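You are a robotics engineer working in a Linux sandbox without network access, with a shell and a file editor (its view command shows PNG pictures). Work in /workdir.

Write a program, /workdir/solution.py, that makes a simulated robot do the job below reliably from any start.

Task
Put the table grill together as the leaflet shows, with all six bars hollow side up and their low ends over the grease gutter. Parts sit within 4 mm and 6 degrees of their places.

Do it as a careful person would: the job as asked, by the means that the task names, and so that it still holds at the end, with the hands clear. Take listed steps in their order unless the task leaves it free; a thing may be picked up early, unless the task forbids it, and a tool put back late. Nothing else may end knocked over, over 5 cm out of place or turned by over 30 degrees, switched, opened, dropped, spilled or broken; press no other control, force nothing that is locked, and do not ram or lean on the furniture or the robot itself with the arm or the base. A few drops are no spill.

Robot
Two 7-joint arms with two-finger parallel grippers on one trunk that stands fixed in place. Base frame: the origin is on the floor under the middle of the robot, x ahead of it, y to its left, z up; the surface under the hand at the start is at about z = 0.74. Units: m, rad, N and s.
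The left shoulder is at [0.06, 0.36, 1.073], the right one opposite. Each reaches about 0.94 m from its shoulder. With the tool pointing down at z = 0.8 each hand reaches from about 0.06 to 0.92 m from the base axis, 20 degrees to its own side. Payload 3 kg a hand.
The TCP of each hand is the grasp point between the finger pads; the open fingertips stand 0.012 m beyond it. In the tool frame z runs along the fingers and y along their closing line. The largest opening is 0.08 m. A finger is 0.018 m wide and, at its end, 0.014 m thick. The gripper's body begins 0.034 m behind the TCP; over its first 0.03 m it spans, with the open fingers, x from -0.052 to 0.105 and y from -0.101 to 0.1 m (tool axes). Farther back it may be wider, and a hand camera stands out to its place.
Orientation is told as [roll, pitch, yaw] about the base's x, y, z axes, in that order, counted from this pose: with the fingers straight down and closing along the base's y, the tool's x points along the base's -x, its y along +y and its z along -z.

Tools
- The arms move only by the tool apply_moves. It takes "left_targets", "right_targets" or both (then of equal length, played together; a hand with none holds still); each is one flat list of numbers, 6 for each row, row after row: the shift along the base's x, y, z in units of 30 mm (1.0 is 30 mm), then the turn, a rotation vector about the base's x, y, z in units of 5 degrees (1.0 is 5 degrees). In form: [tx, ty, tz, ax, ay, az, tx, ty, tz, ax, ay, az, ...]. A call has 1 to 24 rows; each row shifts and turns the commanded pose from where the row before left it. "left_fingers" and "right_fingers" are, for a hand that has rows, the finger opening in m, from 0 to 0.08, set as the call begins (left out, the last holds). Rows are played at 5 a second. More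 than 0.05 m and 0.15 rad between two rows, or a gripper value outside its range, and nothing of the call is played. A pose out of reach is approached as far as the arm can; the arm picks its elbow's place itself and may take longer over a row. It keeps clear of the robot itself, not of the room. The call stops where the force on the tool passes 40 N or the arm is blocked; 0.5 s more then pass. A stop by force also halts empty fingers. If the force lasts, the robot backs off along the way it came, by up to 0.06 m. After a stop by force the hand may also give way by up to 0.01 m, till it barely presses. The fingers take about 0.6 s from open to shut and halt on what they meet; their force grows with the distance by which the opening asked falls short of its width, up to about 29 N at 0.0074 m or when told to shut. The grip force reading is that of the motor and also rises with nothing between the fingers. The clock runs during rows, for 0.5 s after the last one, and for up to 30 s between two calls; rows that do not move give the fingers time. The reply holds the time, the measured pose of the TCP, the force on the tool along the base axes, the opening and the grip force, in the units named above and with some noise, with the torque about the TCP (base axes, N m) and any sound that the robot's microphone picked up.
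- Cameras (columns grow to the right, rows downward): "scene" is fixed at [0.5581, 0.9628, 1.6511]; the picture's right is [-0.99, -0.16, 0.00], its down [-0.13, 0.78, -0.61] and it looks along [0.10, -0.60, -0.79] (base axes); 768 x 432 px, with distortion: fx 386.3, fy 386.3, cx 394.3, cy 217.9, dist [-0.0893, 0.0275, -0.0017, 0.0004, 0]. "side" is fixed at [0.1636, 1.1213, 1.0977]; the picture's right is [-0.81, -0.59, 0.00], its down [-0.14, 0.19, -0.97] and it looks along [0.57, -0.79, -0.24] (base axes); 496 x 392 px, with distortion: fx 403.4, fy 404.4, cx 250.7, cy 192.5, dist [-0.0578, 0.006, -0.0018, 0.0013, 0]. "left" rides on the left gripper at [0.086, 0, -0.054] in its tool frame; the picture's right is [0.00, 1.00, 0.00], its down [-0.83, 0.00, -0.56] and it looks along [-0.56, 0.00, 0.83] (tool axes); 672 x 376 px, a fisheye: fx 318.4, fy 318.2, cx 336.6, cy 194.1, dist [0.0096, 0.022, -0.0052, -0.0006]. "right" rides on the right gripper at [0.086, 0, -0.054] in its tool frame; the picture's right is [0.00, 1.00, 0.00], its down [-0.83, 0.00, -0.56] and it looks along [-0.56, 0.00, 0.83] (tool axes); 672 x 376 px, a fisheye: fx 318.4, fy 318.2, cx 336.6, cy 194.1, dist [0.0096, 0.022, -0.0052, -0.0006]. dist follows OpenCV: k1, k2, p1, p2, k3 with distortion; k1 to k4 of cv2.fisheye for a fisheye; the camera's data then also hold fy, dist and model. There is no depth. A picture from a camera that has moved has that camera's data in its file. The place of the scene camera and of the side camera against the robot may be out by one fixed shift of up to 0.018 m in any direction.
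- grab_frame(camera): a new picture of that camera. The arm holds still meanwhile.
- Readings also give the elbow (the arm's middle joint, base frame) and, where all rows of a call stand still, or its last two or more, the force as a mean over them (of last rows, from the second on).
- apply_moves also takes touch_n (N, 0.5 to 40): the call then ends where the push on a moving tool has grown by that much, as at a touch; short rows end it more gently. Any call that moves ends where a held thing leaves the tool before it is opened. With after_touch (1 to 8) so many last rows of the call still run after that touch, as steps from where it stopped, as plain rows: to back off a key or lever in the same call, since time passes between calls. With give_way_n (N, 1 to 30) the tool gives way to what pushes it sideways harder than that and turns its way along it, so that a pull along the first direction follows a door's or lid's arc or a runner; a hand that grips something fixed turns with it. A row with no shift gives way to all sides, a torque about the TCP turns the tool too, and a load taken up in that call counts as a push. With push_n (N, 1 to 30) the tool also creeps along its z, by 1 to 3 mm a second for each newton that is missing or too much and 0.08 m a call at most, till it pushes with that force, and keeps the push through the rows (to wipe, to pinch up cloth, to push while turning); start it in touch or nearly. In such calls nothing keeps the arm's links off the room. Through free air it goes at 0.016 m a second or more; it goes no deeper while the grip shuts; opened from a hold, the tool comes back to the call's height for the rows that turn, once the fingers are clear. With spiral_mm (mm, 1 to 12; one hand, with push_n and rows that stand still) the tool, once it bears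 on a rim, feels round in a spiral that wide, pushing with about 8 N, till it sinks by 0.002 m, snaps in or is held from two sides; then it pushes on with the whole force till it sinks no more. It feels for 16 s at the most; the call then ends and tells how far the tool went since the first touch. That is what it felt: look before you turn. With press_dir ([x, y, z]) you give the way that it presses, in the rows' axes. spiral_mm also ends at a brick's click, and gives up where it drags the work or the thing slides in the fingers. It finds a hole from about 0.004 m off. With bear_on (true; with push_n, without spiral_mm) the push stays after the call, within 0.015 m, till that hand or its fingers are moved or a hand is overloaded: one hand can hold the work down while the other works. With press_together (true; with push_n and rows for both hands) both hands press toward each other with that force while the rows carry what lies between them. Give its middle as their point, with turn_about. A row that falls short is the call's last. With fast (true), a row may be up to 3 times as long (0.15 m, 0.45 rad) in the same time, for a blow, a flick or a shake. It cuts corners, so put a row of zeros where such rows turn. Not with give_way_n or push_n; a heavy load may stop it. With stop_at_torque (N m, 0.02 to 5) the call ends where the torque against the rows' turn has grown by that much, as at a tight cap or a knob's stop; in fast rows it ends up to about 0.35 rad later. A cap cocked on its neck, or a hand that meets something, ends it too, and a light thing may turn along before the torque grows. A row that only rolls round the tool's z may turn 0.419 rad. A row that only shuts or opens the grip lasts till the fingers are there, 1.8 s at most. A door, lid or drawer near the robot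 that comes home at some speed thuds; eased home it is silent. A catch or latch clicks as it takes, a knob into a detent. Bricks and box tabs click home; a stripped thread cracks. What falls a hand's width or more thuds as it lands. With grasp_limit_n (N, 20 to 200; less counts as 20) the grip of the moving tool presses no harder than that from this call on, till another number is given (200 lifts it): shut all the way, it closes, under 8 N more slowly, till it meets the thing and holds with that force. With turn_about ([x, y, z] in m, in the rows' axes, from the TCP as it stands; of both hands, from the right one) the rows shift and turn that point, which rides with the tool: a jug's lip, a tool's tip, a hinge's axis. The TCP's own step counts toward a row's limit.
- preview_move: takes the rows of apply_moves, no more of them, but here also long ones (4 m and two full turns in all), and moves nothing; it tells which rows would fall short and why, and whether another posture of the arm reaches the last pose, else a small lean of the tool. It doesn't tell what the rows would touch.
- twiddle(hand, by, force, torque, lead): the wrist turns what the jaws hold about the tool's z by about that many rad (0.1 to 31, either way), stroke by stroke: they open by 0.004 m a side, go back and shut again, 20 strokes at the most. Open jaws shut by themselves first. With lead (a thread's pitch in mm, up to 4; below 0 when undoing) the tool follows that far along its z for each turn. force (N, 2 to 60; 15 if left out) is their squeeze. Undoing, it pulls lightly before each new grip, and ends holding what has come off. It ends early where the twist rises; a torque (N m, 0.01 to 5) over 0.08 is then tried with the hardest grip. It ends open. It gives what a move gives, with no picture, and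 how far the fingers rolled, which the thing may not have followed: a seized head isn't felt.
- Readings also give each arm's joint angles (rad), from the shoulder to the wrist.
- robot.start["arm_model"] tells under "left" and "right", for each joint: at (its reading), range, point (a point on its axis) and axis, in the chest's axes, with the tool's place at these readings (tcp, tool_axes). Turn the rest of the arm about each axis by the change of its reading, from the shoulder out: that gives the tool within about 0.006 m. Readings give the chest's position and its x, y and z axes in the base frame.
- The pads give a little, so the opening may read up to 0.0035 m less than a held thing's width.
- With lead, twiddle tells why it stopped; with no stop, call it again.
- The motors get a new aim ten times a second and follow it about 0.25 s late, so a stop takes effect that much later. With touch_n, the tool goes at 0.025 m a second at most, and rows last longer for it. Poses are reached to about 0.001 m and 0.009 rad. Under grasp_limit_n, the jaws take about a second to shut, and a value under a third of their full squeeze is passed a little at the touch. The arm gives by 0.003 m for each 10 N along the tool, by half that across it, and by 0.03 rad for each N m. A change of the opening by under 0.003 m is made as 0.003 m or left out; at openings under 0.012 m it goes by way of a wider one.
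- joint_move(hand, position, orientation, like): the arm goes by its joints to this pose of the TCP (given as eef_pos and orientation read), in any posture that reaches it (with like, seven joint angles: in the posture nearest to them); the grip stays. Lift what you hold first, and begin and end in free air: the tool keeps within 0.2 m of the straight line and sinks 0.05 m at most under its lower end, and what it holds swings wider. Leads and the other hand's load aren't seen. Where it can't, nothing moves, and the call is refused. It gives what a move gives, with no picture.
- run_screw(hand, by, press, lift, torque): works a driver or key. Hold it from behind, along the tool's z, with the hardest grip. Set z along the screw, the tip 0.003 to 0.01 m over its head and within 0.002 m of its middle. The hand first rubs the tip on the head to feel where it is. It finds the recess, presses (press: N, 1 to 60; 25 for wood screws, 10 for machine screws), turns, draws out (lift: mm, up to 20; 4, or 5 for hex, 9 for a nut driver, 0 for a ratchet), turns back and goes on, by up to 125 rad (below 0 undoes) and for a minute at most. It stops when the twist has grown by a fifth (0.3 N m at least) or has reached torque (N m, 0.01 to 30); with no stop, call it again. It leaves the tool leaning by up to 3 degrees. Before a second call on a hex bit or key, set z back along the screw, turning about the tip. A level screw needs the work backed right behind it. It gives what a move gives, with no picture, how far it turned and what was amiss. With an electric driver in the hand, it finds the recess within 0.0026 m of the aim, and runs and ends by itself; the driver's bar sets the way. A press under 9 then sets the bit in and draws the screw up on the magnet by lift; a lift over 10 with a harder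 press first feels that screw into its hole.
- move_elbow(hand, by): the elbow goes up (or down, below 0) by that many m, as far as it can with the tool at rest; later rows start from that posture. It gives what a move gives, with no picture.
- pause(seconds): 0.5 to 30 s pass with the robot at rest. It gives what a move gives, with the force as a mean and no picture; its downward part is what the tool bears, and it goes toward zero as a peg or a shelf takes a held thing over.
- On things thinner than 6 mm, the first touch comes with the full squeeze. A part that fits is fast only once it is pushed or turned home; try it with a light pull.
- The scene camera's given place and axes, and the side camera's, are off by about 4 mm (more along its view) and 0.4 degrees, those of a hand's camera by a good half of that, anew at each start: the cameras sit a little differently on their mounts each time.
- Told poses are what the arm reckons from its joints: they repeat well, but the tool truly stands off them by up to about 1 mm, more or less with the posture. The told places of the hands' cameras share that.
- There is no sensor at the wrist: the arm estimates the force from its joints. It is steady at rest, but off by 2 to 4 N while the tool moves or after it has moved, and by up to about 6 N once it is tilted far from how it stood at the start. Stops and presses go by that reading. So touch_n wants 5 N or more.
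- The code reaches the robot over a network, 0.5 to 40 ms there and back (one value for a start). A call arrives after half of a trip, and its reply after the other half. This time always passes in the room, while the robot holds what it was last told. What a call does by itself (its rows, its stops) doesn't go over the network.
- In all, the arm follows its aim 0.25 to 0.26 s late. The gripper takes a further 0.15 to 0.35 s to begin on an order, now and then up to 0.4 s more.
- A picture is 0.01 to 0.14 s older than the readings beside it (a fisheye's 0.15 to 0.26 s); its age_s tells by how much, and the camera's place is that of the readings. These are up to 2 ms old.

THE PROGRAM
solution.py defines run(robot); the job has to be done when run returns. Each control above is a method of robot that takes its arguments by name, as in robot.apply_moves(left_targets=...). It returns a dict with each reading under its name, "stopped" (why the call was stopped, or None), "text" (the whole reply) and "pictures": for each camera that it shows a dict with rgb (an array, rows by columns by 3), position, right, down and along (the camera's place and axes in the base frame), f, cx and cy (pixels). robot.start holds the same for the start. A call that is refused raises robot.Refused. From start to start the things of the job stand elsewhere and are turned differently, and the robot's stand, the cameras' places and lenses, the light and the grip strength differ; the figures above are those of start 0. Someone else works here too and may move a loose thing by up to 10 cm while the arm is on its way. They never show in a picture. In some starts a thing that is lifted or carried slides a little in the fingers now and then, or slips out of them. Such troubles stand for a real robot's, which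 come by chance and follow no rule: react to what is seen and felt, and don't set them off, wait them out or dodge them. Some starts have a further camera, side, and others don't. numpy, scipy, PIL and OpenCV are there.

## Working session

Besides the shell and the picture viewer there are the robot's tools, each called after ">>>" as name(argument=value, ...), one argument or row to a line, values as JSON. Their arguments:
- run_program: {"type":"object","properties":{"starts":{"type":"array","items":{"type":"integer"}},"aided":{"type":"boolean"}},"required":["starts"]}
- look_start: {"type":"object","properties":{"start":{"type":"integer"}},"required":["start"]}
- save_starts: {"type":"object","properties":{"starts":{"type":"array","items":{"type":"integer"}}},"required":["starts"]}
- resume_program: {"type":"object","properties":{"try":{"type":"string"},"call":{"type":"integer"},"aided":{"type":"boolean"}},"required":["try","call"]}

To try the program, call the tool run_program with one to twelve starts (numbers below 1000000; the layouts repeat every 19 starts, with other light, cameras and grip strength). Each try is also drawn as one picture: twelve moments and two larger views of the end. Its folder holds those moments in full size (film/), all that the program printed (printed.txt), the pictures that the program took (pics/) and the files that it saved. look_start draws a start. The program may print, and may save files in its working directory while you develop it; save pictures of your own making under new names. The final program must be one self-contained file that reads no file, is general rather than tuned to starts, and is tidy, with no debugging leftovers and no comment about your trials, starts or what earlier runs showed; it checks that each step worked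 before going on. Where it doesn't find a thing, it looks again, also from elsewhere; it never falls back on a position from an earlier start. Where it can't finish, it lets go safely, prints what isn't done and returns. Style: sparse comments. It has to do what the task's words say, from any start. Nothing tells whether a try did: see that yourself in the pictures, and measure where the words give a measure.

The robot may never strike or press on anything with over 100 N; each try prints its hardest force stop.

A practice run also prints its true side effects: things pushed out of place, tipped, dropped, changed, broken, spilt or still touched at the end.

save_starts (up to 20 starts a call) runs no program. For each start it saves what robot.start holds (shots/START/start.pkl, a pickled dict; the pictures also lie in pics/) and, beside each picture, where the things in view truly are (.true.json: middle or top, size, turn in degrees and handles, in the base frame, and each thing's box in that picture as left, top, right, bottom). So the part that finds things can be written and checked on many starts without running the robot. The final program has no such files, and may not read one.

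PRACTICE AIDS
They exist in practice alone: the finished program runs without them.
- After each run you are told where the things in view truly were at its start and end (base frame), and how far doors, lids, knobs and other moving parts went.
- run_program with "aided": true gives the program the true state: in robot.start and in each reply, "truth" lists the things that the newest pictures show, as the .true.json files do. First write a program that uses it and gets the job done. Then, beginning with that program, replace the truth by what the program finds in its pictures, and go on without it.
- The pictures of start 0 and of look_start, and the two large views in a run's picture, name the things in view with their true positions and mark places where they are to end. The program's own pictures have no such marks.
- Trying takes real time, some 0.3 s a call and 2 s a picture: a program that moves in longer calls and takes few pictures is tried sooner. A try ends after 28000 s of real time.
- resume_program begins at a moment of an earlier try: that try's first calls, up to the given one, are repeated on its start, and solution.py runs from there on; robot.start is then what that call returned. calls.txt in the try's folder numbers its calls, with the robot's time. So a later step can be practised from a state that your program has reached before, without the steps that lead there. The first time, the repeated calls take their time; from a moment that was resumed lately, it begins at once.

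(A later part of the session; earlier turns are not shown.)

```bash
cd /workdir; cat src/a_base.py src/b_shapes.py src/c_parts.py
```

```text
import contextlib
import functools
import itertools

import cv2
import numpy as np
from scipy.ndimage import gaussian_filter1d, grey_dilation
from scipy.optimize import linear_sum_assignment
from scipy.spatial.transform import Rotation

MM = 0.001
DEG = np.pi / 180
TABLE_Z = 0.74
UP = np.array([0.0, 0.0, 1.0])
DOWNWARD = np.diag([-1.0, 1.0, -1.0, 1.0])


def shift(x=0.0, y=0.0, z=0.0):
    T = np.eye(4)
    T[:3, 3] = x, y, z
    return T


def turn(x=0.0, y=0.0, z=0.0):
    T = np.eye(4)
    T[:3, :3] = Rotation.from_rotvec([x, y, z]).as_matrix()
    return T


def from_vector(v):
    return shift(*v[:3]) @ turn(*v[3:])


def to_vector(T):
    return np.r_[T[:3, 3], Rotation.from_matrix(T[:3, :3]).as_rotvec()]


def inv(T):
    return np.linalg.inv(T)


def carry(T, points):
    if T.ndim > 2:
        return points @ T[..., :3, :3].swapaxes(-1, -2) + T[..., None, :3, 3]
    return np.asarray(points) @ T[:3, :3].T + T[:3, 3]


def wrap(angle):
    return (angle + np.pi) % (2 * np.pi) - np.pi


def unit(v):
    return v / np.maximum(np.linalg.norm(v, axis=-1, keepdims=True), 1e-12)


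def box_cloud(half, spacing):
    """Points on a box's surface."""
    axes = [np.linspace(-h, h, int(np.ceil(2 * h / spacing)) + 1) for h in half]
    grid = np.stack(np.meshgrid(*axes), -1).reshape(-1, 3)
    return grid[(np.abs(grid) > half - 1e-9).any(1)]


class Shape:
    """Solid boxes, and samples of edges: point, direction, both faces' normals, and whether the picture gets
    brighter (1) or darker (-1) outwards, on the shape's outline and within it."""

    def __init__(self, boxes, edges=()):
        self.boxes, self.edges = boxes, np.reshape(edges, (-1, 14))
        self.frames = np.array([inv(frame) for frame, _ in boxes])
        self.halves = np.array([half for _, half in boxes])
        self.points, self.tangents, self.n1, self.n2, self.shades = np.split(self.edges, [3, 6, 9, 12], axis=1)

    def cloud(self):
        return np.vstack([carry(frame, box_cloud(half, 3.5 * MM)) for frame, half in self.boxes])

    def in_boxes(self, points):
        return carry(self.frames, points)

    def contains(self, points):
        return (np.abs(self.in_boxes(points)) < self.halves[:, None]).all(2).any(0)

    def cuts(self, eye, points, near=0.0, far=1.0, margin=0.0):
        """Which rays from the eye meet the shape between these fractions of the way to the points."""
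        start = self.in_boxes(eye[None])
        ray = self.in_boxes(points) - start
        ray[np.abs(ray) < 1e-12] = 1e-12
        half = self.halves[:, None] + margin
        a, b = (-half - start) / ray, (half - start) / ray
        return (np.maximum(np.minimum(a, b).max(2), near) < np.minimum(np.maximum(a, b).min(2), far)).any(0)


def joined(items):
    """One shape from (shape, pose) pairs."""
    edges = [np.c_[carry(T, s.points), np.hstack([v @ T[:3, :3].T for v in (s.tangents, s.n1, s.n2)]), s.shades]
             for s, T in items]
    return Shape([(T @ frame, half) for s, T in items for frame, half in s.boxes], np.vstack(edges))


class Sketch:
    """Builds a shape from measures in mm."""

    def __init__(self):
        self.boxes, self.lines = [], []

    def solid(self, lo, hi, frame=np.eye(4)):
        lo, hi = np.array(lo) * MM, np.array(hi) * MM
        self.boxes.append((frame @ shift(*(lo + hi) / 2), np.abs(hi - lo) / 2))

    def prism(self, outline, axis, lo, hi):
        """Edges of an anticlockwise outline that is drawn out along an axis."""
        u, v, w = np.eye(3)[[i for i in range(3) if i != axis] + [axis]]
        corners = [a * u + b * v for a, b in outline]
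        sides = [unit(b - a) for a, b in zip(corners, corners[1:] + corners[:1])]
        normals = [s @ v * u - s @ u * v for s in sides]
        for i, a in enumerate(corners):
            b = corners[(i + 1) % len(corners)]
            self.lines += [(a + lo * w, b + lo * w, normals[i], -w, 0), (a + hi * w, b + hi * w, normals[i], w, 0)]
            if sides[i] @ normals[i - 1] < -0.5:
                self.lines.append((a + lo * w, a + hi * w, normals[i - 1], normals[i], 0))

    def block(self, lo, hi):
        lo, hi = np.minimum(lo, hi), np.maximum(lo, hi)
        self.solid(lo, hi)
        self.prism([(lo[0], lo[1]), (hi[0], lo[1]), (hi[0], hi[1]), (lo[0], hi[1])], 2, lo[2], hi[2])

    def ring(self, length, width, z, level, inward, shade=0, corner=0.0):
        """The edges between a level face, which looks up (1) or down (-1), and four walls with rounded corners."""
        corners = np.array([(-length, -width, z), (length, -width, z), (length, width, z), (-length, width, z)])
        for a, b in zip(corners, np.roll(corners, -1, 0)):
            along = unit(b - a)
            self.lines.append((a + corner * along, b - corner * along, level * UP, inward * np.cross(UP, along), shade))

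    def shape(self, spacing=4.0, dark=False):
        rows = []
        for a, b, n1, n2, shade in self.lines:
            length = np.linalg.norm(b - a)
            count = int(np.clip(length / spacing, 2, 36)) if length > 4.5 else 0
            rows += [np.r_[(a + (b - a) * s / length) * MM, (b - a) / length, n1, n2, dark, shade]
                     for s in np.linspace(2.2, length - 2.2, count)]
        s = Shape(self.boxes, rows)
        probes = (s.n1 + s.n2, s.n1 - 0.3 * s.n2, s.n2 - 0.3 * s.n1)
        front, *sides = (s.contains(s.points + 0.4 * MM * probe) for probe in probes)
        return Shape(self.boxes, s.edges[~front & (sides[0] == sides[1])])
def brazier_shape(length=118.0, width=83.0, wall=4.0, foot=21.0, floor=24.0, front=62.0, rear=80.0, top=98.0,
                  slot_y=60.0, slot=4.0, front_seat=74.0, rear_seat=82.0, hook_x=75.0, hook_w=7.0,
                  hook_z=58.0, hook_y=119.0, lip=67.0):
    """x along the rails, y from the hooks to the rear wall, z up from the table."""
    s = Sketch()
    inner = length - wall
    s.solid((-length, -width, foot), (length, width, floor))
    s.block((-inner, -width, foot), (inner, wall - width, front))
    s.block((-inner, width - wall, foot), (inner, width, rear))
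    steps = [(-width, top), (-slot_y - slot, front_seat), (-slot_y + slot, top),
             (slot_y - slot, rear_seat), (slot_y + slot, top), (width, top)]
    spans = [(a, b, z) for (a, z), (b, _) in zip(steps, steps[1:])]
    outline = [(-width, foot), (width, foot)] + [p for a, b, z in spans[::-1] for p in ((b, z), (a, z))]
    s.ring(inner, width - wall, floor, 1, 1)
    for side in (-1, 1):
        lo, hi = sorted((side * inner, side * length))
        s.prism(outline, 0, lo, hi)
        for a, b, z in spans:
            s.solid((lo, a, foot), (hi, b, z))
        x = side * hook_x
        s.block((x - hook_w, 3 - hook_y, hook_z - 4), (x + hook_w, -width, hook_z))
        s.block((x - hook_w, -hook_y, hook_z - 4), (x + hook_w, 3 - hook_y, lip))
        s.solid((side * 138, -45, 52), (side * 154, 45, 68))
        for y in (-62, 62):
            s.solid((side * 90, y - 8, 0), (side * 106, y + 8, foot))
    return s.shape(dark=True)


def tray_shape(length, width, height, corner, wall=2.2, floor=5.5):
    """The floor is given as high as the rounding at the walls' foot makes it look."""
    s = Sketch()
    s.solid((-length, -width, 0), (length, width, floor))
    for side in (-1, 1):
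        s.solid((-length, side * width, 0), (length, side * (width - wall), height))
        s.solid((side * length, -width, 0), (side * (length - wall), width, height))
    s.ring(length, width, 0, -1, -1, 0, corner)
    s.ring(length, width, height, 1, -1, 0, corner)
    s.ring(length - wall, width - wall, height, 1, 1, -1, corner - wall)
    s.ring(length - 4.1, width - 4.1, floor, 1, 1, 1, corner - 4.1)
    return s.shape(1.6)


def rail_shape(length=128.0, half=3.0, top=42.0, depth=9.0, ear=12.0, body=113.0, foot=109.0):
    s = Sketch()
    notches = [p for x in np.arange(90, -91, -36) for p in ((x + depth, top), (x, top - depth), (x - depth, top))]
    end = [(foot, 0), (body, 7), (body, ear), (length, ear), (length, top)]
    s.prism(end + notches + [(-x, z) for x, z in end[::-1]], 1, -half, half)
    s.solid((-foot, -half, 0), (foot, half, ear))
    s.solid((-length, -half, ear), (length, half, top - depth))
    for x in np.arange(-108, 109, 36):
        s.solid((x - 9, -half, top - depth), (x + 9, half, top))
    return s.shape(3.0)


def bar_shape(length=95.0, edge=12.0, rim=3.3):
    """x along the bar, z up from the keel of the V."""
    s = Sketch()
    section = [(0, 0), (edge, edge), (edge, edge + rim), (0, rim), (-edge, edge + rim), (-edge, edge)]
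    s.prism(section, 0, -length, length)
    leg, sheet = edge * 2 ** 0.5, rim / 2 ** 0.5
    s.solid((-length, 0, 0), (length, leg, sheet), turn(x=45 * DEG))
    s.solid((-length, 0, 0), (length, sheet, leg), turn(x=45 * DEG))
    for side in (-1, 1):
        s.solid((-length, side * (edge - 0.3), edge), (length, side * edge, edge + rim))
    return s.shape(2.5, dark=True)


def rail_stand_shape():
    s = Sketch()
    s.block((-95, -50, 0), (95, 50, 10))
    for x, y, side in itertools.product((-75, 75), (-25, 25), (-1, 1)):
        s.block((x - 12, y + side * 3.5, 10), (x + 12, y + side * 15.5, 24))
    return s.shape()


def bar_stand_shape():
    s = Sketch()
    s.solid((-70, -120, 0), (70, 120, 8))
    for x in (-60, 60):
        s.solid((x - 6, -120, 8), (x + 6, 120, 20))
        for y in range(-120, 121, 40):
            s.solid((x - 6, max(y - 12, -120), 20), (x + 6, min(y + 12, 120), 28))
    return Shape(s.boxes)


def hand_shape(opening):
    s = Sketch()
    gap = opening / 2 / MM
    for side in (-1, 1):
        s.solid((-9, side * gap, -6), (9, side * (gap + 14), 11))
        s.solid((-9, side * (gap + 8), -14), (9, side * (gap + 19), -6))
        s.solid((-10, side * (gap + 12), -24), (10, side * (gap + 24), -14))
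        s.solid((-11, side * (gap + 4), -34), (11, side * (gap + 27), -24))
    s.solid((-28, -101, -130), (28, 101, -34))
    return Shape(s.boxes)


def fingertip_edges(opening):
    """Points, directions and the way out of the dark pad, in the tool frame, of the fingertips' edges in view."""
    lines = [((9, 2, 8.85), (9, 7.7, 8.85), (0, 0, 1)), ((9, 9.2, -4.7), (9, 9.2, 7.3), (0, 1, 0)),
             ((9, 14.1, -4.7), (9, 14.1, 7.3), (0, 0, 0)), ((9, 3, -6.2), (9, 7.7, -6.2), (0, 0, 0)),
             ((-8.4, 2, -6.2), (-8.4, 7.2, -6.2), (-1, 0, 0)), ((-6.4, 8.2, -6.2), (7, 8.2, -6.2), (0, 1, 0))]
    one = np.array(lines) * MM
    one[:, :2, 1] += opening / 2
    start, end, outward = np.vstack([one, one * (1, -1, 1)]).swapaxes(0, 1)
    points = np.linspace(start, end, 8, axis=1).reshape(-1, 3)
    return points, np.repeat(unit(end - start), 8, axis=0), np.repeat(unit(outward), 8, axis=0)


BRAZIER = brazier_shape()
PAN = tray_shape(101.7, 54.7, 26.9, 6.0)
GUTTER = tray_shape(109.7, 13.7, 18.8, 4.1)
RAIL = rail_shape()
BAR = bar_shape()
RAIL_STAND = rail_stand_shape()
BAR_STAND = bar_stand_shape()
RAIL_SEATS = [shift(0, y, 0.010) for y in (-0.025, 0.025)]
BAR_SEATS = [shift(0, y, 0.021) for y in np.linspace(-0.1, 0.1, 6)]

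# The places in the brazier's frame, as the leaflet shows them.
PAN_PLACE = shift(0, 0, 0.024)
RAIL_PLACES = [shift(0, 0.060, 0.070), shift(0, -0.060, 0.062)]
GUTTER_PLACE = shift(0, -0.0995, 0.058)
BAR_PLACES = [shift(x, -0.012, 0.0984) @ turn(x=np.arctan2(8, 120)) @ turn(z=90 * DEG)
              for x in np.linspace(-0.09, 0.09, 6)]
```

```bash
cd /workdir; cat src/d_vision.py src/e_arm.py
```

```text
class View:
    """A hand camera's picture. The mount is that camera's pose in the tool frame."""

    def __init__(self, picture, tool, opening, mount):
        self.focal = np.array([picture["f"], picture.get("fy", picture["f"])])
        self.centre = np.array([picture["cx"], picture["cy"]])
        self.dist = np.array(picture["dist"], float)
        self.tool, self.opening, self.mount = tool, opening, mount
        self.hand, self.load = hand_shape(opening), []
        self.image = cv2.GaussianBlur(np.asarray(picture["rgb"], np.float32), (0, 0), 0.5)

    @property
    def pose(self):
        return self.tool @ self.mount

    @property
    def eye(self):
        return self.pose[:3, 3]

    def project(self, points):
        c = carry(inv(self.pose), points)
        r = np.maximum(np.hypot(c[..., 0], c[..., 1]), 1e-9)
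        angle = np.arctan2(r, c[..., 2])
        a2, k = np.minimum(angle, 1.4) ** 2, self.dist
        bent = angle * (1 + a2 * (k[0] + a2 * (k[1] + a2 * (k[2] + a2 * k[3]))))
        return c[..., :2] * (bent / r)[..., None] * self.focal + self.centre

    def inside(self, pixels, border=5):
        size = np.array(self.image.shape[1::-1])
        within = ((pixels > border) & (pixels < size - 1 - border)).all(-1)
        return within & (np.linalg.norm((pixels - self.centre) / self.focal, axis=-1) < 1.05)

    def sees(self, points, blockers=()):
        seen = self.inside(self.project(points))
        for shape, pose in [(self.hand, self.tool), *blockers, *self.load]:
            back, margin = inv(pose), 1.5 * MM * (shape is self.hand)
            seen[seen] = ~shape.cuts(carry(back, self.eye), carry(back, points[seen]), far=0.985, margin=margin)
        return seen

    def sample(self, pixels):
        if pixels.size == 0:
            return np.zeros(pixels.shape[:-1] + (3,), np.float32)
        return cv2.remap(self.image, pixels.astype(np.float32), None, cv2.INTER_LINEAR,
                         borderMode=cv2.BORDER_REPLICATE)


class Profiles:
    """A picture's contrast across expected edges. Offsets count in pixels, or in grains where those look larger."""

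    STEP = 0.5

    def __init__(self, view, points, tangents, outward, radius, grain=0.0):
        self.points, self.pixels = points, view.project(points)
        slopes = np.stack([view.project(points + 1e-5 * e) - self.pixels for e in np.eye(3)], 2) / 1e-5
        along = unit(np.einsum("nij,nj->ni", slopes, tangents))
        across = along[:, ::-1] * (1, -1)
        gain = np.einsum("ni,nij->nj", across, slopes)
        sign = np.where((gain * outward).sum(1) < 0, -1, 1)[:, None]
        scale = np.maximum(grain * np.linalg.norm(gain, axis=1, keepdims=True), 1.0)
        self.across, self.gain = across * sign * scale, gain * sign / scale
        self.offsets = np.arange(-radius - 2, radius + 2.1, self.STEP)
        line = self.pixels[:, None] + self.offsets[:, None] * self.across[:, None]
        profile = sum(view.sample(line + d * along[:, None]) for d in (-1.5, 0, 1.5)) / 3
        self.slope = gaussian_filter1d(profile, 1.0, axis=1, order=1, mode="nearest") / self.STEP
        self.strength = np.linalg.norm(self.slope, axis=2)
        level = gaussian_filter1d(np.linalg.norm(profile, axis=2), 3.0, axis=1, mode="nearest")
        self.contrast = self.strength / (level + 40) * view.inside(line, 2)
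        self.peak = np.zeros(self.strength.shape, bool)
        self.peak[:, 1:-1] = (self.strength[:, 1:-1] > self.strength[:, :-2]) & (np.diff(self.strength)[:, 1:] <= 0)
        self.weight = np.ones(len(points))

    def expect(self, shade, otherwise):
        """Plays down edges that do not get brighter (1) or darker (-1) outwards as they should."""
        self.contrast *= np.where(shade[:, None] * self.slope.sum(2) < 0, otherwise, 1.0)

    def motion(self, frame):
        """The edges' shift for each component of a small move of the points, in that frame."""
        gain = self.gain @ frame[:3, :3]
        return np.c_[gain, np.cross(carry(inv(frame), self.points), gain)]

    def nearest(self, radius):
        """Offset and quality (0 to 1) of the best edge near each sample."""
        s = self.strength
        quality = np.clip((self.contrast - 0.015) / 0.06, 0, 1) * (self.peak & (np.abs(self.offsets) <= radius))
        merit = quality * (1 + 2 * np.minimum(self.contrast, 0.3)) * (1 - 0.6 * np.abs(self.offsets) / radius)
        rows, best = np.arange(len(s)), np.clip(merit.argmax(1), 1, s.shape[1] - 2)
        a, b, c = s[rows, best - 1], s[rows, best], s[rows, best + 1]
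        fine = np.clip(0.5 * (a - c) / np.minimum(a - 2 * b + c, -1e-6), -0.5, 0.5)
        return self.offsets[best] + fine * self.STEP, quality[rows, best]

    def matches(self):
        found, quality = self.nearest(2.0)
        return np.minimum(2 * quality, 1) * (np.abs(found) < 1.5)


class Edges(Profiles):
    """The profiles of those edges of a shape that a view shows."""

    GRAIN = 0.6 * MM

    def __init__(self, view, shape, pose, radius, blockers=()):
        eye = carry(inv(pose), view.eye)
        sight = unit(shape.points - eye)
        facing1, facing2 = -(sight * shape.n1).sum(1), -(sight * shape.n2).sum(1)
        contour = np.minimum(facing1, facing2) < 0.03
        lifted = shape.points + 0.3 * MM * (shape.n1 + shape.n2)
        keep = (np.maximum(facing1, facing2) > 0.03) & (np.abs((sight * shape.tangents).sum(1)) < 0.95)
        keep[keep] = view.sees(carry(pose, lifted[keep]), blockers)
        keep[keep] = ~shape.cuts(eye, lifted[keep])
        outward, R = shape.n2 + np.where(contour, 1, -1)[:, None] * shape.n1, pose[:3, :3].T
        super().__init__(view, carry(pose, shape.points[keep]), shape.tangents[keep] @ R, outward[keep] @ R, radius,
                         self.GRAIN)
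        self.outline = contour[keep] & ~shape.cuts(eye, lifted[keep], 1.0, 9.0)
        shade = np.where(self.outline, *shape.shades[keep].T)
        self.weight = np.where(self.outline | (shade != 0), 1.0, np.where(contour[keep], 0.5, 0.3))
        self.expect(shade, 0.35)


def best_move(profiles, motion, spread):
    """The small move, of about that spread, that lays the most expected edges on edges of the pictures."""
    contrast = np.vstack([p.contrast * p.peak for p in profiles])
    merit = 2 * np.clip((contrast - 0.012) / 0.04, 0, 1) * (1 + np.minimum(contrast, 0.3))
    merit *= np.concatenate([p.weight for p in profiles])[:, None]
    merit[:, [0, -1]] = 0
    every = slice(None, None, 1 + len(merit) // 700)
    merit, motion = merit[every].astype(np.float32), (motion[every] / Profiles.STEP).astype(np.float32)
    rows, middle = np.arange(len(merit)), merit.shape[1] // 2
    random = np.random.default_rng(0)
    sweeps = (np.linspace(-4, 4, 81)[:, None, None] * np.eye(6)).reshape(-1, 6)
    seeds = np.zeros((1, 6))
    for scale, blur in ((1.2, 4.0), (0.35, 2.6), (0.15, 1.8), (0.06, 1.6)):
        bell = -0.5 * (np.arange(-10, 11)[None] / blur) ** 2
        table = np.exp(grey_dilation(np.log(merit + 1e-6), structure=bell))
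        for moves in (np.repeat(seeds, 2400 // len(seeds), 0) + scale * random.normal(size=(2400, 6)), None):
            moves = np.vstack([seeds, seeds[0] + sweeps if moves is None else moves])
            offsets = (moves * spread).astype(np.float32) @ motion.T
            columns = np.clip((offsets + middle + 0.5).astype(int), 0, 2 * middle)
            score = table[rows, columns].sum(1) - (moves ** 2).sum(1)
            seeds = moves[np.argsort(-score)[:24]]
    return seeds[0] * spread


def solve(profiles, motion, radius, spread, offset):
    """A robust step towards the nearest edges, held back by the spread round an earlier estimate."""
    found, quality = map(np.concatenate, zip(*[p.nearest(radius) for p in profiles]))
    quality = quality * np.concatenate([p.weight for p in profiles])
    step, prior = np.zeros(6), np.diag(spread ** -2.0)
    for _ in range(4):
        weight = quality / (1 + ((found - motion @ step) / (0.45 * radius)) ** 2) ** 2
        normal = motion.T @ (motion * weight[:, None]) + prior
        step = np.linalg.solve(normal, motion.T @ (weight * found) - prior @ offset)
    return step


def spread(x=0.0, y=0.0, z=0.0, roll=0.0, pitch=0.0, yaw=0.0):
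    """How far (mm, degrees) a pose may be off."""
    return np.maximum([x * MM, y * MM, z * MM, roll * DEG, pitch * DEG, yaw * DEG], 1e-5)


class Fit:
    """The pose near a guess at which a shape's edges lie best on those in the views. The support is the share of
    edges found; the merit adds that share among the edges that fix the shape lengthwise."""

    def __init__(self, shape, guess, views, doubt, blockers=(), reach=16, pivot=np.eye(4)):
        self.pose, self.support, self.merit, self.count = guess, 0.0, 0.0, 0
        for radius in (reach, 3.0, 2.5, 2.0, 2.0):
            edges = [Edges(view, shape, self.pose, radius, blockers) for view in views]
            motion = np.vstack([e.motion(self.pose @ pivot) for e in edges])
            if len(motion) < 12:
                return
            if radius == reach:
                step = best_move(edges, motion, doubt)
            else:
                step = solve(edges, motion, radius, doubt, to_vector(inv(guess @ pivot) @ self.pose @ pivot))
            self.pose = self.pose @ pivot @ from_vector(step) @ inv(pivot)
        weights, matches = np.hstack([(e.weight, e.matches()) for e in edges])
        crossing = weights * np.abs(np.concatenate([unit(e.gain) for e in edges]) @ self.pose[:3, 0])
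        self.count, self.support = weights.sum(), weights @ matches / weights.sum()
        self.merit = self.support + (crossing @ matches + 0.5) / (crossing.sum() + 1)


def calibrate(views):
    """Corrects a hand camera's mount from where the fingertips show. Tells whether they were found."""
    mount, told, error = views[0].mount, views[0].mount.copy(), np.zeros(6)
    doubt = spread(3, 3, 4, 0.15, 0.15, 0.15)
    for radius, share in ((44, 1.0), (12, 0.4), (3.0, None), (2.0, None), (1.5, None)):
        profiles = []
        for view in views:
            points, tangents, outward = fingertip_edges(view.opening)
            axes = view.tool[:3, :3].T
            profiles.append(Profiles(view, carry(view.tool, points), tangents @ axes, outward @ axes, radius))
            profiles[-1].expect(outward.any(1), 0.2)
        motion = -np.vstack([p.motion(view.pose) for p, view in zip(profiles, views)])
        error += best_move(profiles, motion, share * doubt) if share else solve(profiles, motion, radius, doubt, error)
        mount[:] = told @ from_vector(error)
    return np.mean([p.matches() for p in profiles]) > 0.8


class Plan:
    """Maps of edge directions on level planes over the table, in which shapes are searched for."""

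    CELL = 0.003
    BINS = 12

    def __init__(self, views, low=(0.40, -0.60), high=(1.10, 0.95)):
        self.views, self.low = views, np.array(low)
        self.size = ((np.array(high) - low) / self.CELL).astype(int)
        self.maps = {}

    def level(self, z):
        if z not in self.maps:
            x, y = (self.low[i] + (np.arange(2 * self.size[i]) - 0.5) * self.CELL / 2 for i in (0, 1))
            grid = np.stack(np.broadcast_arrays(x[:, None], y[None], z), -1)
            total, seen = np.zeros((self.BINS, *self.size), np.float32), np.zeros(self.size, np.float32)
            for view in self.views:
                pixels = view.project(grid)
                flat = cv2.GaussianBlur(view.sample(pixels), (0, 0), 0.6)
                gx, gy = (cv2.Sobel(flat, cv2.CV_32F, *d) / 8 for d in ((0, 1), (1, 0)))
                xx, yy, xy = (cv2.blur((a * b).sum(2), (2, 2)) for a, b in ((gx, gx), (gy, gy), (gx, gy)))
                contrast = ((xx - yy) ** 2 + 4 * xy ** 2) ** 0.25 / (np.linalg.norm(flat, axis=2) + 40)
                merit, double = np.sqrt(np.clip((contrast - 0.015) / 0.1, 0, 1)), np.arctan2(2 * xy, xx - yy)
                coarse = grid[::8, ::8]
                shown = view.sees(coarse.reshape(-1, 3)).reshape(coarse.shape[:2])
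                trust = shown * (view.eye[2] - z) ** 2 / ((coarse - view.eye) ** 2).sum(2) ** 2
                trust = cv2.resize(cv2.erode(trust.astype(np.float32), None), tuple(self.size[::-1]))
                for k in range(self.BINS):
                    agree = np.clip((np.cos(double - 2 * np.pi * k / self.BINS) - 0.6) / 0.3, 0, 1)
                    total[k] += trust * cv2.dilate(merit * agree, np.ones((4, 4)))[1::2, 1::2]
                seen += trust
            self.maps[z] = np.pad(total / (seen + 0.1), ((0, 0), (70, 70), (70, 70)))
        return self.maps[z]

    def candidates(self, shape, rest, count, allowed):
        """Likely poses of a shape that lies in the rest pose, shifted and turned on the table."""
        points, tangents = carry(rest, shape.points), shape.tangents @ rest[:3, :3].T
        rising = np.maximum(shape.n1 @ rest[2, :3], shape.n2 @ rest[2, :3])
        top = (rising > 0.5) & (np.abs(tangents[:, 2]) < 0.3) & (points[:, 2] > (points[:, 2].max() + TABLE_Z) / 2)
        chosen = np.flatnonzero(top)
        chosen = chosen[np.linspace(0, len(chosen) - 1, min(len(chosen), 110)).astype(int)]
        maps = [self.level(round(float(z) / 0.004) * 0.004) for z in points[chosen, 2]]
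        normals = np.arctan2(tangents[chosen, 0], -tangents[chosen, 1])
        best, best_yaw = np.zeros(self.size, np.float32), np.zeros(self.size, np.float32)
        for yaw in np.arange(0, 2 * np.pi, 3 * DEG):
            cells = np.round(carry(turn(z=yaw), points[chosen])[:, :2] / self.CELL).astype(int) + 70
            bins = np.round((normals + yaw) / np.pi * self.BINS).astype(int) % self.BINS
            score = np.zeros(self.size, np.float32)
            for level, k, (i, j) in zip(maps, bins, cells):
                score += level[k, i:i + self.size[0], j:j + self.size[1]]
            best_yaw[score > best] = yaw
            np.maximum(best, score, out=best)
        poses = []
        peaks = np.argwhere((best == cv2.dilate(best, np.ones((7, 7)))) & (best > 0.25 * len(chosen)))
        for cell in peaks[np.argsort(-best[tuple(peaks.T)])][:300]:
            pose = shift(*(self.low + cell * self.CELL)) @ turn(z=float(best_yaw[tuple(cell)])) @ rest
            if len(poses) < count and allowed(pose):
                poses.append(pose)
        return poses


def table_front(views):
    """The table's front edge as (x at y = 0, slope), from the step in hue between floor and table."""
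    x, y = np.arange(0.36, 0.80, 0.002), np.linspace(-0.3, 0.7, 41)
    slopes = np.linspace(-0.2, 0.2, 41)
    score = np.zeros((len(slopes), len(x)))
    for view, (i, slope) in itertools.product(views, enumerate(slopes)):
        grid = np.stack(np.broadcast_arrays(x[:, None] + slope * y, y, TABLE_Z - 0.035), -1)
        pixels = view.project(grid)
        colour = view.sample(pixels) + 8
        step = gaussian_filter1d(np.log(colour[..., 1] / colour[..., 0]), 2.0, axis=0, order=1)
        score[i] += (np.clip(step, -0.03, 0.03) * view.inside(pixels, 12)).sum(1)
    i, j = np.unravel_index(score.argmax(), score.shape)
    return x[j], slopes[i]


class Trouble(Exception):
    """A step did not work out, and can be tried again."""


class Stuck(Exception):
    """There is no way to go on."""


CAMERA = np.array([0.086, 0, -0.054])
SIGHT = np.array([-np.sin(27 * DEG), 0, np.cos(27 * DEG)])


class Arm:
    SPAN = 0.708
    TWIST = 150 * DEG
    CLEAR_Z = TABLE_Z + 0.18

    def __init__(self, robot, name):
        self.robot, self.name = robot, name
        self.side = 1 if name == "left" else -1
        self.shoulder = np.array(robot.start["chest position"]) + robot.start["arm_model"][name]["point"][1]
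        self.home = shift(0.42, self.side * 0.56, 1.06) @ DOWNWARD
        self.read(robot.start)
        self.aim, self.easy_posture = self.pose, list(self.joints)
        picture = robot.start["pictures"][name]
        axes = Rotation.from_matrix(np.array([picture["right"], picture["down"], picture["along"]]).T)
        self.mount = inv(self.pose) @ from_vector(np.r_[picture["position"], axes.as_rotvec()])

    def read(self, reply):
        self.pose = shift(*reply[self.name + "_eef_pos"])
        self.pose[:3, :3] = Rotation.from_euler("xyz", reply[self.name + "_orientation"]).as_matrix() @ DOWNWARD[:3, :3]
        self.opening = reply[self.name + "_gripper_width"]
        self.joints = reply[self.name + "_joint angles"]

    def look(self):
        return View(self.robot.grab_frame(camera=self.name)["pictures"][self.name], self.pose, self.opening, self.mount)

    def slack(self, poses):
        """How much nearer than the arm's full stretch these tool poses are."""
        axis = poses[..., :3, 2]
        back = self.shoulder - poses[..., :3, 3] + 0.2069 * axis
        along = (back * axis).sum(-1)
        aside = np.linalg.norm(back - along[..., None] * axis, axis=-1)
        return self.SPAN - np.hypot(along, aside - 0.088)

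    def heading(self, poses):
        """The tool's yaw, unwound to the wrist's range, and its distance from that range's middle."""
        out = poses[..., :2, 3] - self.shoulder[:2]
        middle = np.arctan2(out[..., 1], out[..., 0]) - self.side * 45 * DEG
        twist = wrap(np.arctan2(-poses[..., 1, 0] - poses[..., 0, 1], poses[..., 1, 1] - poses[..., 0, 0]) - middle)
        return middle + twist, np.abs(twist)

    def reaches(self, pose, stretch=0.0):
        return self.slack(pose) > -stretch and self.heading(pose)[1] < self.TWIST + 20 * stretch

    def drawn_in(self, pose):
        """The pose, moved towards the shoulder as far as it takes to reach it."""
        inward = unit(self.shoulder[:2] - pose[:2, 3])
        while self.slack(pose) < -0.004:
            pose = shift(*0.004 * inward) @ pose
        return pose

    def between(self, a, b, step):
        ends = []
        for pose in (a, b):
            yaw = self.heading(pose)[0]
            ends.append(np.r_[pose[:3, 3], yaw, to_vector(turn(z=-yaw) @ pose @ DOWNWARD)[3:]])
        change = ends[1] - ends[0]
        count = int(max(np.linalg.norm(change[:3]) / step, np.linalg.norm(change[3:]) / min(3 * step, 0.12))) + 1
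        return [shift(*v[:3]) @ turn(z=v[3]) @ turn(*v[4:]) @ DOWNWARD for v in np.linspace(*ends, count + 1)[1:]]

    def play(self, poses, opening=None, touch=None):
        """Runs through the poses and comes to rest. Tells whether nothing stopped the arm."""
        rows, last = [], self.aim
        for pose in poses:
            move, spin = pose[:3, 3] - last[:3, 3], to_vector(pose @ inv(last))[3:]
            count = int(max(np.linalg.norm(move) / 0.048, np.linalg.norm(spin) / 0.14)) + 1
            rows += [np.r_[move / 0.03, spin / (5 * DEG)] / count] * count
            last = pose
        rows += [np.zeros(6)] * 2
        options = {} if touch is None else {"touch_n": touch}
        if opening is not None:
            options[self.name + "_fingers"] = float(opening)
        for i in range(0, len(rows), 24):
            reply = self.robot.apply_moves(**{self.name + "_targets": np.ravel(rows[i:i + 24]).tolist()}, **options)
            self.read(reply)
            if reply["stopped"]:
                self.aim = self.pose
                return False
        miss = to_vector(inv(last) @ self.pose)
        self.aim = last @ from_vector(miss * (0.3 if np.abs(miss[:3]).max() < 3 * MM else 1.0))
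        return True

    def slide(self, pose, opening=None, touch=None, step=0.01):
        return self.play(self.between(self.aim, pose, step), opening, touch)

    def follow(self, corners, step):
        return self.play(sum((self.between(a, b, step) for a, b in zip([self.aim] + corners, corners)), []))

    def fingers(self, opening):
        self.play([self.aim] * 2, opening)

    def travel(self, pose, opening=None):
        """Goes to a pose by way of the free air over the table's things."""
        corners = [self.aim] + [shift(z=max(self.CLEAR_Z - T[2, 3], 0)) @ T for T in (self.aim, pose)]
        path = self.between(*corners[:2], 0.02) + self.between(*corners[1:], 0.04)
        if not self.play([self.drawn_in(T) for T in path], opening):
            raise Trouble(f"the {self.name} arm was stopped on its way")
        if pose[2, 3] < self.CLEAR_Z and not self.feel_to(pose):
            raise Trouble(f"the {self.name} hand met something")

    def unwind(self):
        """Goes back to an easy posture if the upper arm has turned far round."""
        if max(abs(self.joints[0]), abs(self.joints[2])) > 1.8:
            self.travel(self.home)
            self.read(self.robot.joint_move(hand=self.name, position=self.home[:3, 3].tolist(),
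                                            orientation=[0.0, 0.0, 0.0], like=self.easy_posture))
            self.aim = self.pose

    def feel_to(self, pose, within=2 * MM):
        """A guarded straight move. One stop may be noise in the force reading, so it tries twice."""
        return any(self.slide(pose, touch=7.0) or np.linalg.norm((self.pose - pose)[:3, 3]) < within for _ in range(2))

    def overlook(self, point, tool, opening=None, distance=0.28):
        """Takes a picture of a point from above, with about the yaw of a given tool pose."""
        for tilt in (15, 5, -5, -15):
            pose = turn(z=self.heading(tool)[0]) @ turn(y=tilt * DEG) @ DOWNWARD
            pose = shift(*point - carry(pose, CAMERA + distance * SIGHT)) @ pose
            pose[2, 3] = max(pose[2, 3], self.CLEAR_Z)
            if self.slack(pose) > -0.02:
                break
        self.travel(pose, opening)
        return self.look()
```

```bash
cd /workdir; cat src/f_scene.py src/h_lookout.py
```

```text
def hand_cloud(opening, slim=False):
    """Points on the hand's underside, in the tool frame. Slim fingers stand for ones that go into a narrow gap."""
    def patch(xs, ys, z):
        return [(x, y, z) for x in xs for y in ys]

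    gap = opening / 2 / MM
    points = []
    for z, across in ((12, [7] if slim else [1, 7, 13]), (-12, [12 if slim else 19]), (-22, [18 if slim else 24])):
        points += patch((-8, 0, 8), [side * (gap + y) for y in across for side in (-1, 1)], z)
    points += patch(np.linspace(-24, 24, 7), np.linspace(-100, 100, 27), -34)
    points += patch((-32, 32), np.linspace(-104, 104, 14), -42) + patch((-24, 0, 24), (-106, 106), -44)
    points += patch((-54,), np.linspace(-30, 30, 9), -50)
    points += patch(np.linspace(70, 110, 6), np.linspace(-20, 20, 6), -42)
    return np.array(points) * MM


class Relief:
    """The height of a set of shapes over the ground plane of their frame."""

    CELL = 0.002

    def __init__(self, items, ground=0.0):
        points = np.vstack([carry(pose, shape.cloud) for shape, pose in items])
        self.low = points[:, :2].min(0) - 4 * self.CELL
        cells = np.round((points[:, :2] - self.low) / self.CELL).astype(int)
        heights = np.full(cells.max(0) + 5, ground, np.float32)
        np.maximum.at(heights, tuple(cells.T), points[:, 2])
        self.heights = cv2.dilate(heights, np.ones((3, 3)))

    def depths(self, poses, cloud):
        points, last = carry(poses, cloud), np.array(self.heights.shape) - 1
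        cells = np.clip(((points[..., :2] - self.low) / self.CELL + 0.5).astype(int), 0, last)
        return self.heights[cells[..., 0], cells[..., 1]] - points[..., 2]

    def overlap(self, poses, cloud):
        """How far the cloud would have to rise from each pose to come clear."""
        return self.depths(poses, cloud).max(-1)


TIPS = DOWNWARD @ shift(z=-0.012)


class Kind:
    """A sort of part: the ways to hold it, and its places in the brazier's frame."""

    def __init__(self, name, shape, places, play, walls, lever, tip, gap, width, drop, hover, ends=()):
        self.name, self.shape, self.places, self.play = name, shape, places, play
        self.gap, self.width, self.drop, self.hover = gap * MM, width * MM, drop * MM, hover * MM
        self.hand, self.slim_hand = hand_cloud(self.gap), hand_cloud(self.gap, slim=True)
        half, self.top = shape.points.max(0)[[0, 2]]
        self.rim = box_cloud((shape.points.max(0) + 3 * MM) * (1, 1, 0), 0.006) + self.top * UP
        self.room = box_cloud((shape.points.max(0) + 12 * MM) * (1, 1, 0), 0.012) + 5 * MM * UP
        own = Relief([(shape, np.eye(4))], -1.0)
        options = [(shift(x * MM, 0, tip * MM) @ turn(z=90 * DEG) @ TIPS, 3.0) for x in ends]
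        for x, y, tilt in itertools.product(np.arange(-0.084, 0.085, 0.012), walls, range(-30, 31, 10)):
            grip = shift(x, y * MM, (tip + 0.1 * abs(tilt)) * MM) @ turn(y=tilt * DEG) @ TIPS
            if abs(x) < lever * MM and own.overlap(grip, self.hand[self.hand[:, 2] < -0.03]) < -3 * MM:
                end_unseen = half + x > 0.078
                options.append((grip, (1.25 * x / lever / MM) ** 2 + (tilt / 25) ** 2 + 1.0 * end_unseen))
        self.grips, self.costs = map(np.array, zip(*options))


PAN_KIND = Kind("coal pan", PAN, [PAN_PLACE], spread(4, 4, 0.3, 0, 0, 2), (-53.5, 53.5),
                lever=62, tip=13, gap=12, width=2.9, drop=5, hover=50)
RAIL_KIND = Kind("rail", RAIL, RAIL_PLACES, spread(3, 0.7, 0.3, 0.5, 0, 0.3), (0,),
                 lever=38, tip=18, gap=18, width=6, drop=2, hover=42)
GUTTER_KIND = Kind("gutter", GUTTER, [GUTTER_PLACE], spread(4, 1.5, 0.3, 0, 0, 0.7), (-12.5, 12.5),
                   lever=86, tip=7, gap=11, width=2.9, drop=4, hover=25, ends=(-108.5, 108.5))
BAR_KIND = Kind("bar", BAR, BAR_PLACES, spread(4, 0.3, 0.3, 0, 0, 0.1), (0,),
                lever=74, tip=7.5, gap=27, width=23.5, drop=15, hover=25)
KINDS = [PAN_KIND, RAIL_KIND, GUTTER_KIND, BAR_KIND]
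HALF_TURNS = np.array([np.eye(4), turn(z=np.pi)])
ROUGHLY = spread(4, 4, 0.7, 0, 0, 1.5)


def facing(goal, pose):
    """The goal, turned round if that brings it nearer to the pose. Each part looks the same both ways."""
    return goal @ HALF_TURNS[int(goal[:3, 0] @ pose[:3, 0] < 0)]


def close(pose, goal, mm, degrees):
    miss = to_vector(inv(facing(goal, pose)) @ pose)
    return np.linalg.norm(miss[:3]) < mm * MM and np.linalg.norm(miss[3:]) < degrees * DEG


def either_way(shape, guess, views, doubt, blockers):
    return max((Fit(shape, guess @ half, views, doubt, blockers) for half in HALF_TURNS), key=lambda fit: fit.merit)


class Thing:
    """Something that lies on the table, or in its seat on a carrier: a stand, the brazier or a hand."""

    def __init__(self, name, shape, kind=None, seat=None, carrier=None):
        self.name, self.shape, self.kind, self.seat, self.carrier = name, shape, kind, seat, carrier
        self.place, self.lost, self.askew, self.corrections, self.failed_grips = None, seat is None, False, 0, []

    @property
    def pose(self):
        return self.seat if self.carrier is None else self.carrier.pose @ self.seat

    @property
    def held(self):
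        return isinstance(self.carrier, Arm)

    def sits(self, mm, degrees):
        return self.place is not None and close(self.seat, self.kind.places[self.place], mm, degrees)

    def put(self, pose, carrier=None):
        self.seat, self.carrier = pose if carrier is None else inv(carrier.pose) @ pose, carrier


class Berth:
    """Where a part is to go: a seat on the table or on a carrier, which may be one of its kind's places."""

    def __init__(self, seat, carrier=None, place=None):
        self.seat, self.carrier, self.place = seat, carrier, place

    pose = Thing.pose


class Scene:
    """What is known of the things on the table."""

    def __init__(self):
        self.front = None
        self.brazier = Thing("brazier", BRAZIER)
        self.stands = [Thing("bar stand", BAR_STAND), Thing("rail stand", RAIL_STAND)]
        self.parts = [Thing("coal pan", PAN, PAN_KIND)]
        self.parts += [Thing("rail", RAIL, RAIL_KIND, seat, self.stands[1]) for seat in RAIL_SEATS]
        self.parts += [Thing("gutter", GUTTER, GUTTER_KIND)]
        self.parts += [Thing("bar", BAR, BAR_KIND, seat, self.stands[0]) for seat in BAR_SEATS]
        self.things = [self.brazier] + self.stands + self.parts
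        self.berths = {kind: [Berth(part.seat, part.carrier) for part in self.todo(kind) if part.carrier]
                       + [Berth(seat, self.brazier, i) for i, seat in enumerate(kind.places)] for kind in KINDS}

    def todo(self, kind=None):
        return [part for part in self.parts if part.place is None and kind in (None, part.kind)]

    def held(self):
        return [part for part in self.parts if part.held]

    def astray(self):
        """The placed parts that are off and can still be got at."""
        placed = [part for part in self.parts if part.place is not None]
        return [part for part in placed if part.kind is placed[-1].kind and part.corrections < 5
                and not part.sits(2.0 + 0.4 * part.corrections, 3)]

    def free_places(self, kind):
        return sorted(set(range(len(kind.places))) - {part.place for part in self.parts if part.kind is kind})

    def riders(self, carrier):
        return [part for part in self.parts if part.carrier is carrier and not part.lost]

    def whole(self, thing, without=()):
        """The shape of a thing with what it carries."""
        riders = [(part.shape, part.seat) for part in self.riders(thing) if part not in without]
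        return joined([(thing.shape, np.eye(4))] + riders)

    def blockers(self, *seen):
        """Shapes and poses of what is known to stand round the things that are looked at."""
        return [(thing.shape, thing.pose) for thing in self.things if not thing.held
                and not any(other and (other.lost or other in seen) for other in (thing, thing.carrier))]

    def neighbours(self, part):
        return sum(np.linalg.norm((other.pose - part.pose)[:3, 3]) < 0.045 for other in self.parts) - 1

    def loose(self):
        """The things that stay behind when the brazier is moved."""
        return self.stands + [part for part in self.parts if part.carrier in [None] + self.stands]

    def relief(self, things):
        return Relief([(thing.shape, thing.pose) for thing in things], TABLE_Z)

    def inside_edge(self, points):
        return (points[..., 0] - self.front[0] - self.front[1] * points[..., 1]).min(-1)

    def search(self, thing, plan):
        """Where the pictures seem to show a lost thing, the best guess first."""
        shape, others = self.whole(thing), self.blockers(thing)
        taken = others and Relief(others, TABLE_Z)

        def free(pose):
            points = carry(pose, shape.points)
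            inside = self.inside_edge(points[:, None])
            return -0.12 < inside.min() and inside.max() < 0.52 and not (
                taken and np.mean(taken.depths(pose, shape.points) > 0.006) > 0.15)

        berths = [Berth(pose) for pose in plan.candidates(shape, shift(z=TABLE_Z), 10, free)]
        berths += [berth for berth in self.berths.get(thing.kind, [])
                   if not any(other is thing.shape and close(pose, berth.pose, 15, 180) for other, pose in others)]
        found = []
        for berth in berths:
            points = carry(berth.pose, shape.points[::5])
            shown = {view: view.sees(points, others).mean() for view in plan.views}
            view = max(shown, key=lambda view: shown[view] - np.linalg.norm(view.eye - berth.pose[:3, 3]))
            if shown[view] > max(0.3, 0 if berth.carrier else 0.7 * view.sees(points).mean()):
                fit = either_way(shape, berth.pose, [view], ROUGHLY, others)
                found.append((fit.merit, berth if berth.carrier else Berth(fit.pose)))
        return [berth for merit, berth in sorted(found, key=lambda item: -item[0]) if merit > 0.9]
SEEN = 0.65


class Lookout:
    """Keeps the scene in step with what the hands' cameras show."""

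    def __init__(self, robot):
        self.arms = [Arm(robot, "left"), Arm(robot, "right")]
        self.scene, self.overview = Scene(), None

    def use(self, arm):
        for other in self.arms:
            if other is not arm and np.linalg.norm((other.pose - other.home)[:3, 3]) > 0.03:
                other.travel(other.home)
        if arm:
            arm.unwind()

    def peer(self, x, ys, distance, arm=None):
        """Pictures of points on the table from above, by default with the arm that is handiest."""
        riders, middle = self.scene.riders, np.array([x, np.mean(ys), TABLE_Z])
        arm = arm or min(self.arms, key=lambda arm: np.linalg.norm(arm.shoulder - middle) - 0.2 * len(riders(arm)))
        self.use(arm)
        views = []
        for y in ys:
            views.append(arm.overlook(np.array([x, y, TABLE_Z]), DOWNWARD, None if riders(arm) else 0.08, distance))
            views[-1].load = [(part.shape, part.pose) for part in riders(arm)]
        return views

    def scan(self, x, arm):
        return self.peer(x, (0.56, 0.27) if arm.side > 0 else (-0.26, 0.02), 0.38, arm)

    def survey(self):
        first, views = [arm.look() for arm in self.arms], []
        for arm, start in zip(self.arms, first):
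            own = self.scan(0.72, arm)
            views += own
            for opening in (0.03, 0.05, 0.015):
                arm.fingers(opening)
                own.append(arm.look())
                if calibrate([start] + own):
                    break
        self.scene.front, self.overview = table_front(first + views), Plan(views)

    def plans(self, thing):
        """Ever more pictures to search for a thing in, beginning where it was last seen."""
        if thing.seat is None:
            yield self.overview
        else:
            last = thing.pose[:2, 3]
            yield Plan(self.peer(last[0], last[1] + np.array([-0.06, 0.06]), 0.36), last - 0.18, last + 0.18)
        for x in (0.76, 0.66, 0.82):
            self.overview = Plan([view for arm in self.arms for view in self.scan(x, arm)])
            yield self.overview

    def find(self, thing):
        scene = self.scene
        for plan, aside in zip(self.plans(thing), (0, 0.07, -0.07, 0)):
            for berth in scene.search(thing, plan)[:4]:
                views = self.peer(berth.pose[0, 3], [berth.pose[1, 3] + aside], 0.3)
                fit = either_way(scene.whole(thing), berth.pose, views, ROUGHLY, scene.blockers(thing))
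                if fit.support > SEEN:
                    thing.put(fit.pose, berth.carrier)
                    thing.place, thing.lost = berth.place, False
                    return
        raise Stuck(f"the {thing.name} could not be found")

    def locate(self, thing, views, doubted=()):
        """Updates the pose of something that stands on the table from the last view, and lines up the others.
        The doubted parts on it have no say."""
        scene, before = self.scene, thing.pose
        doubt = spread(3, 3, 0.7, 0, 0, 1) if len(views) == 1 else spread(2, 2, 0.7, 0, 0, 0.5)
        blockers = scene.blockers(thing) + [(part.shape, part.pose) for part in doubted]
        fit = Fit(scene.whole(thing, doubted), shift(z=TABLE_Z - before[2, 3]) @ before, views[-1:], doubt, blockers)
        if fit.support < SEEN:
            thing.lost = True
            raise Trouble(f"the {thing.name} is no longer where it was")
        thing.put(fit.pose)
        for view in views[:-1]:
            view.tool = fit.pose @ inv(before) @ view.tool

    def watch(self, view):
        """Makes sure that the things which a picture shows well have not been moved."""
        scene = self.scene
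        for thing in scene.things:
            if thing.carrier is None and thing.shape.edges.size + len(scene.riders(thing)):
                shape = scene.whole(thing)
                if view.sees(carry(thing.pose, shape.points)).mean() > 0.6:
                    self.locate(thing, [view])

    def measure(self, part, views, doubt):
        """Updates the seat of a part on its carrier. Tells whether it was seen there."""
        fit = Fit(part.shape, part.pose, views, doubt, self.scene.blockers(part))
        if fit.support > SEEN:
            part.put(fit.pose, part.carrier)
        return fit.support > SEEN

    def check_hold(self, arm, part):
        if arm.opening < 1.2 * MM:
            part.put(part.pose)
            part.lost = True
            raise Trouble(f"the {part.name} has left the fingers")

    def look_holding(self, arm, part):
        """Takes a picture, and updates how the part lies in the fingers. It may have slid along or down."""
        self.check_hold(arm, part)
        view, blockers, pivot = arm.look(), self.scene.blockers(), inv(part.seat)
        steady = Fit(part.shape, part.pose, [view], spread(1.5, 0.3, 0.7, 1, 0.7, 0.3), blockers, 8, pivot)
        slid = Fit(part.shape, part.pose, [view], spread(6, 0.4, 4, 3, 6, 0.3), blockers, 32, pivot)
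        along, _, up = (inv(steady.pose) @ slid.pose)[:3, 3] / MM
        fit = slid if up < 1 and slid.merit > steady.merit + 0.1 + 0.04 * abs(along) else steady
        if steady.count > 15:
            if fit.support < 0.5:
                part.askew = True
                raise Trouble(f"the {part.name} lies askew in the fingers")
            part.put(fit.pose, arm)
        view.load = [(part.shape, part.pose)]
        return view

    def inspect(self, arm, parts):
        """Measures how parts sit, the most doubtful one being first; from two sides where one seems to be off."""
        views, centre = [], np.mean([part.pose[:3, 3] for part in parts], axis=0)
        for yaw in (0, -40 * DEG * np.sign(wrap(arm.heading(arm.pose)[0] + arm.side))):
            views.append(arm.overlook(centre, turn(z=yaw) @ arm.pose))
            self.locate(self.scene.brazier, views, parts[:1])
            unseen = [part for part in parts if not self.measure(part, views, part.kind.play)]
            parts = [part for part in parts if part in unseen or not part.sits(1.5, 2)]
            if not parts:
                return
        for part in unseen:
            part.place, part.lost = None, True
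```

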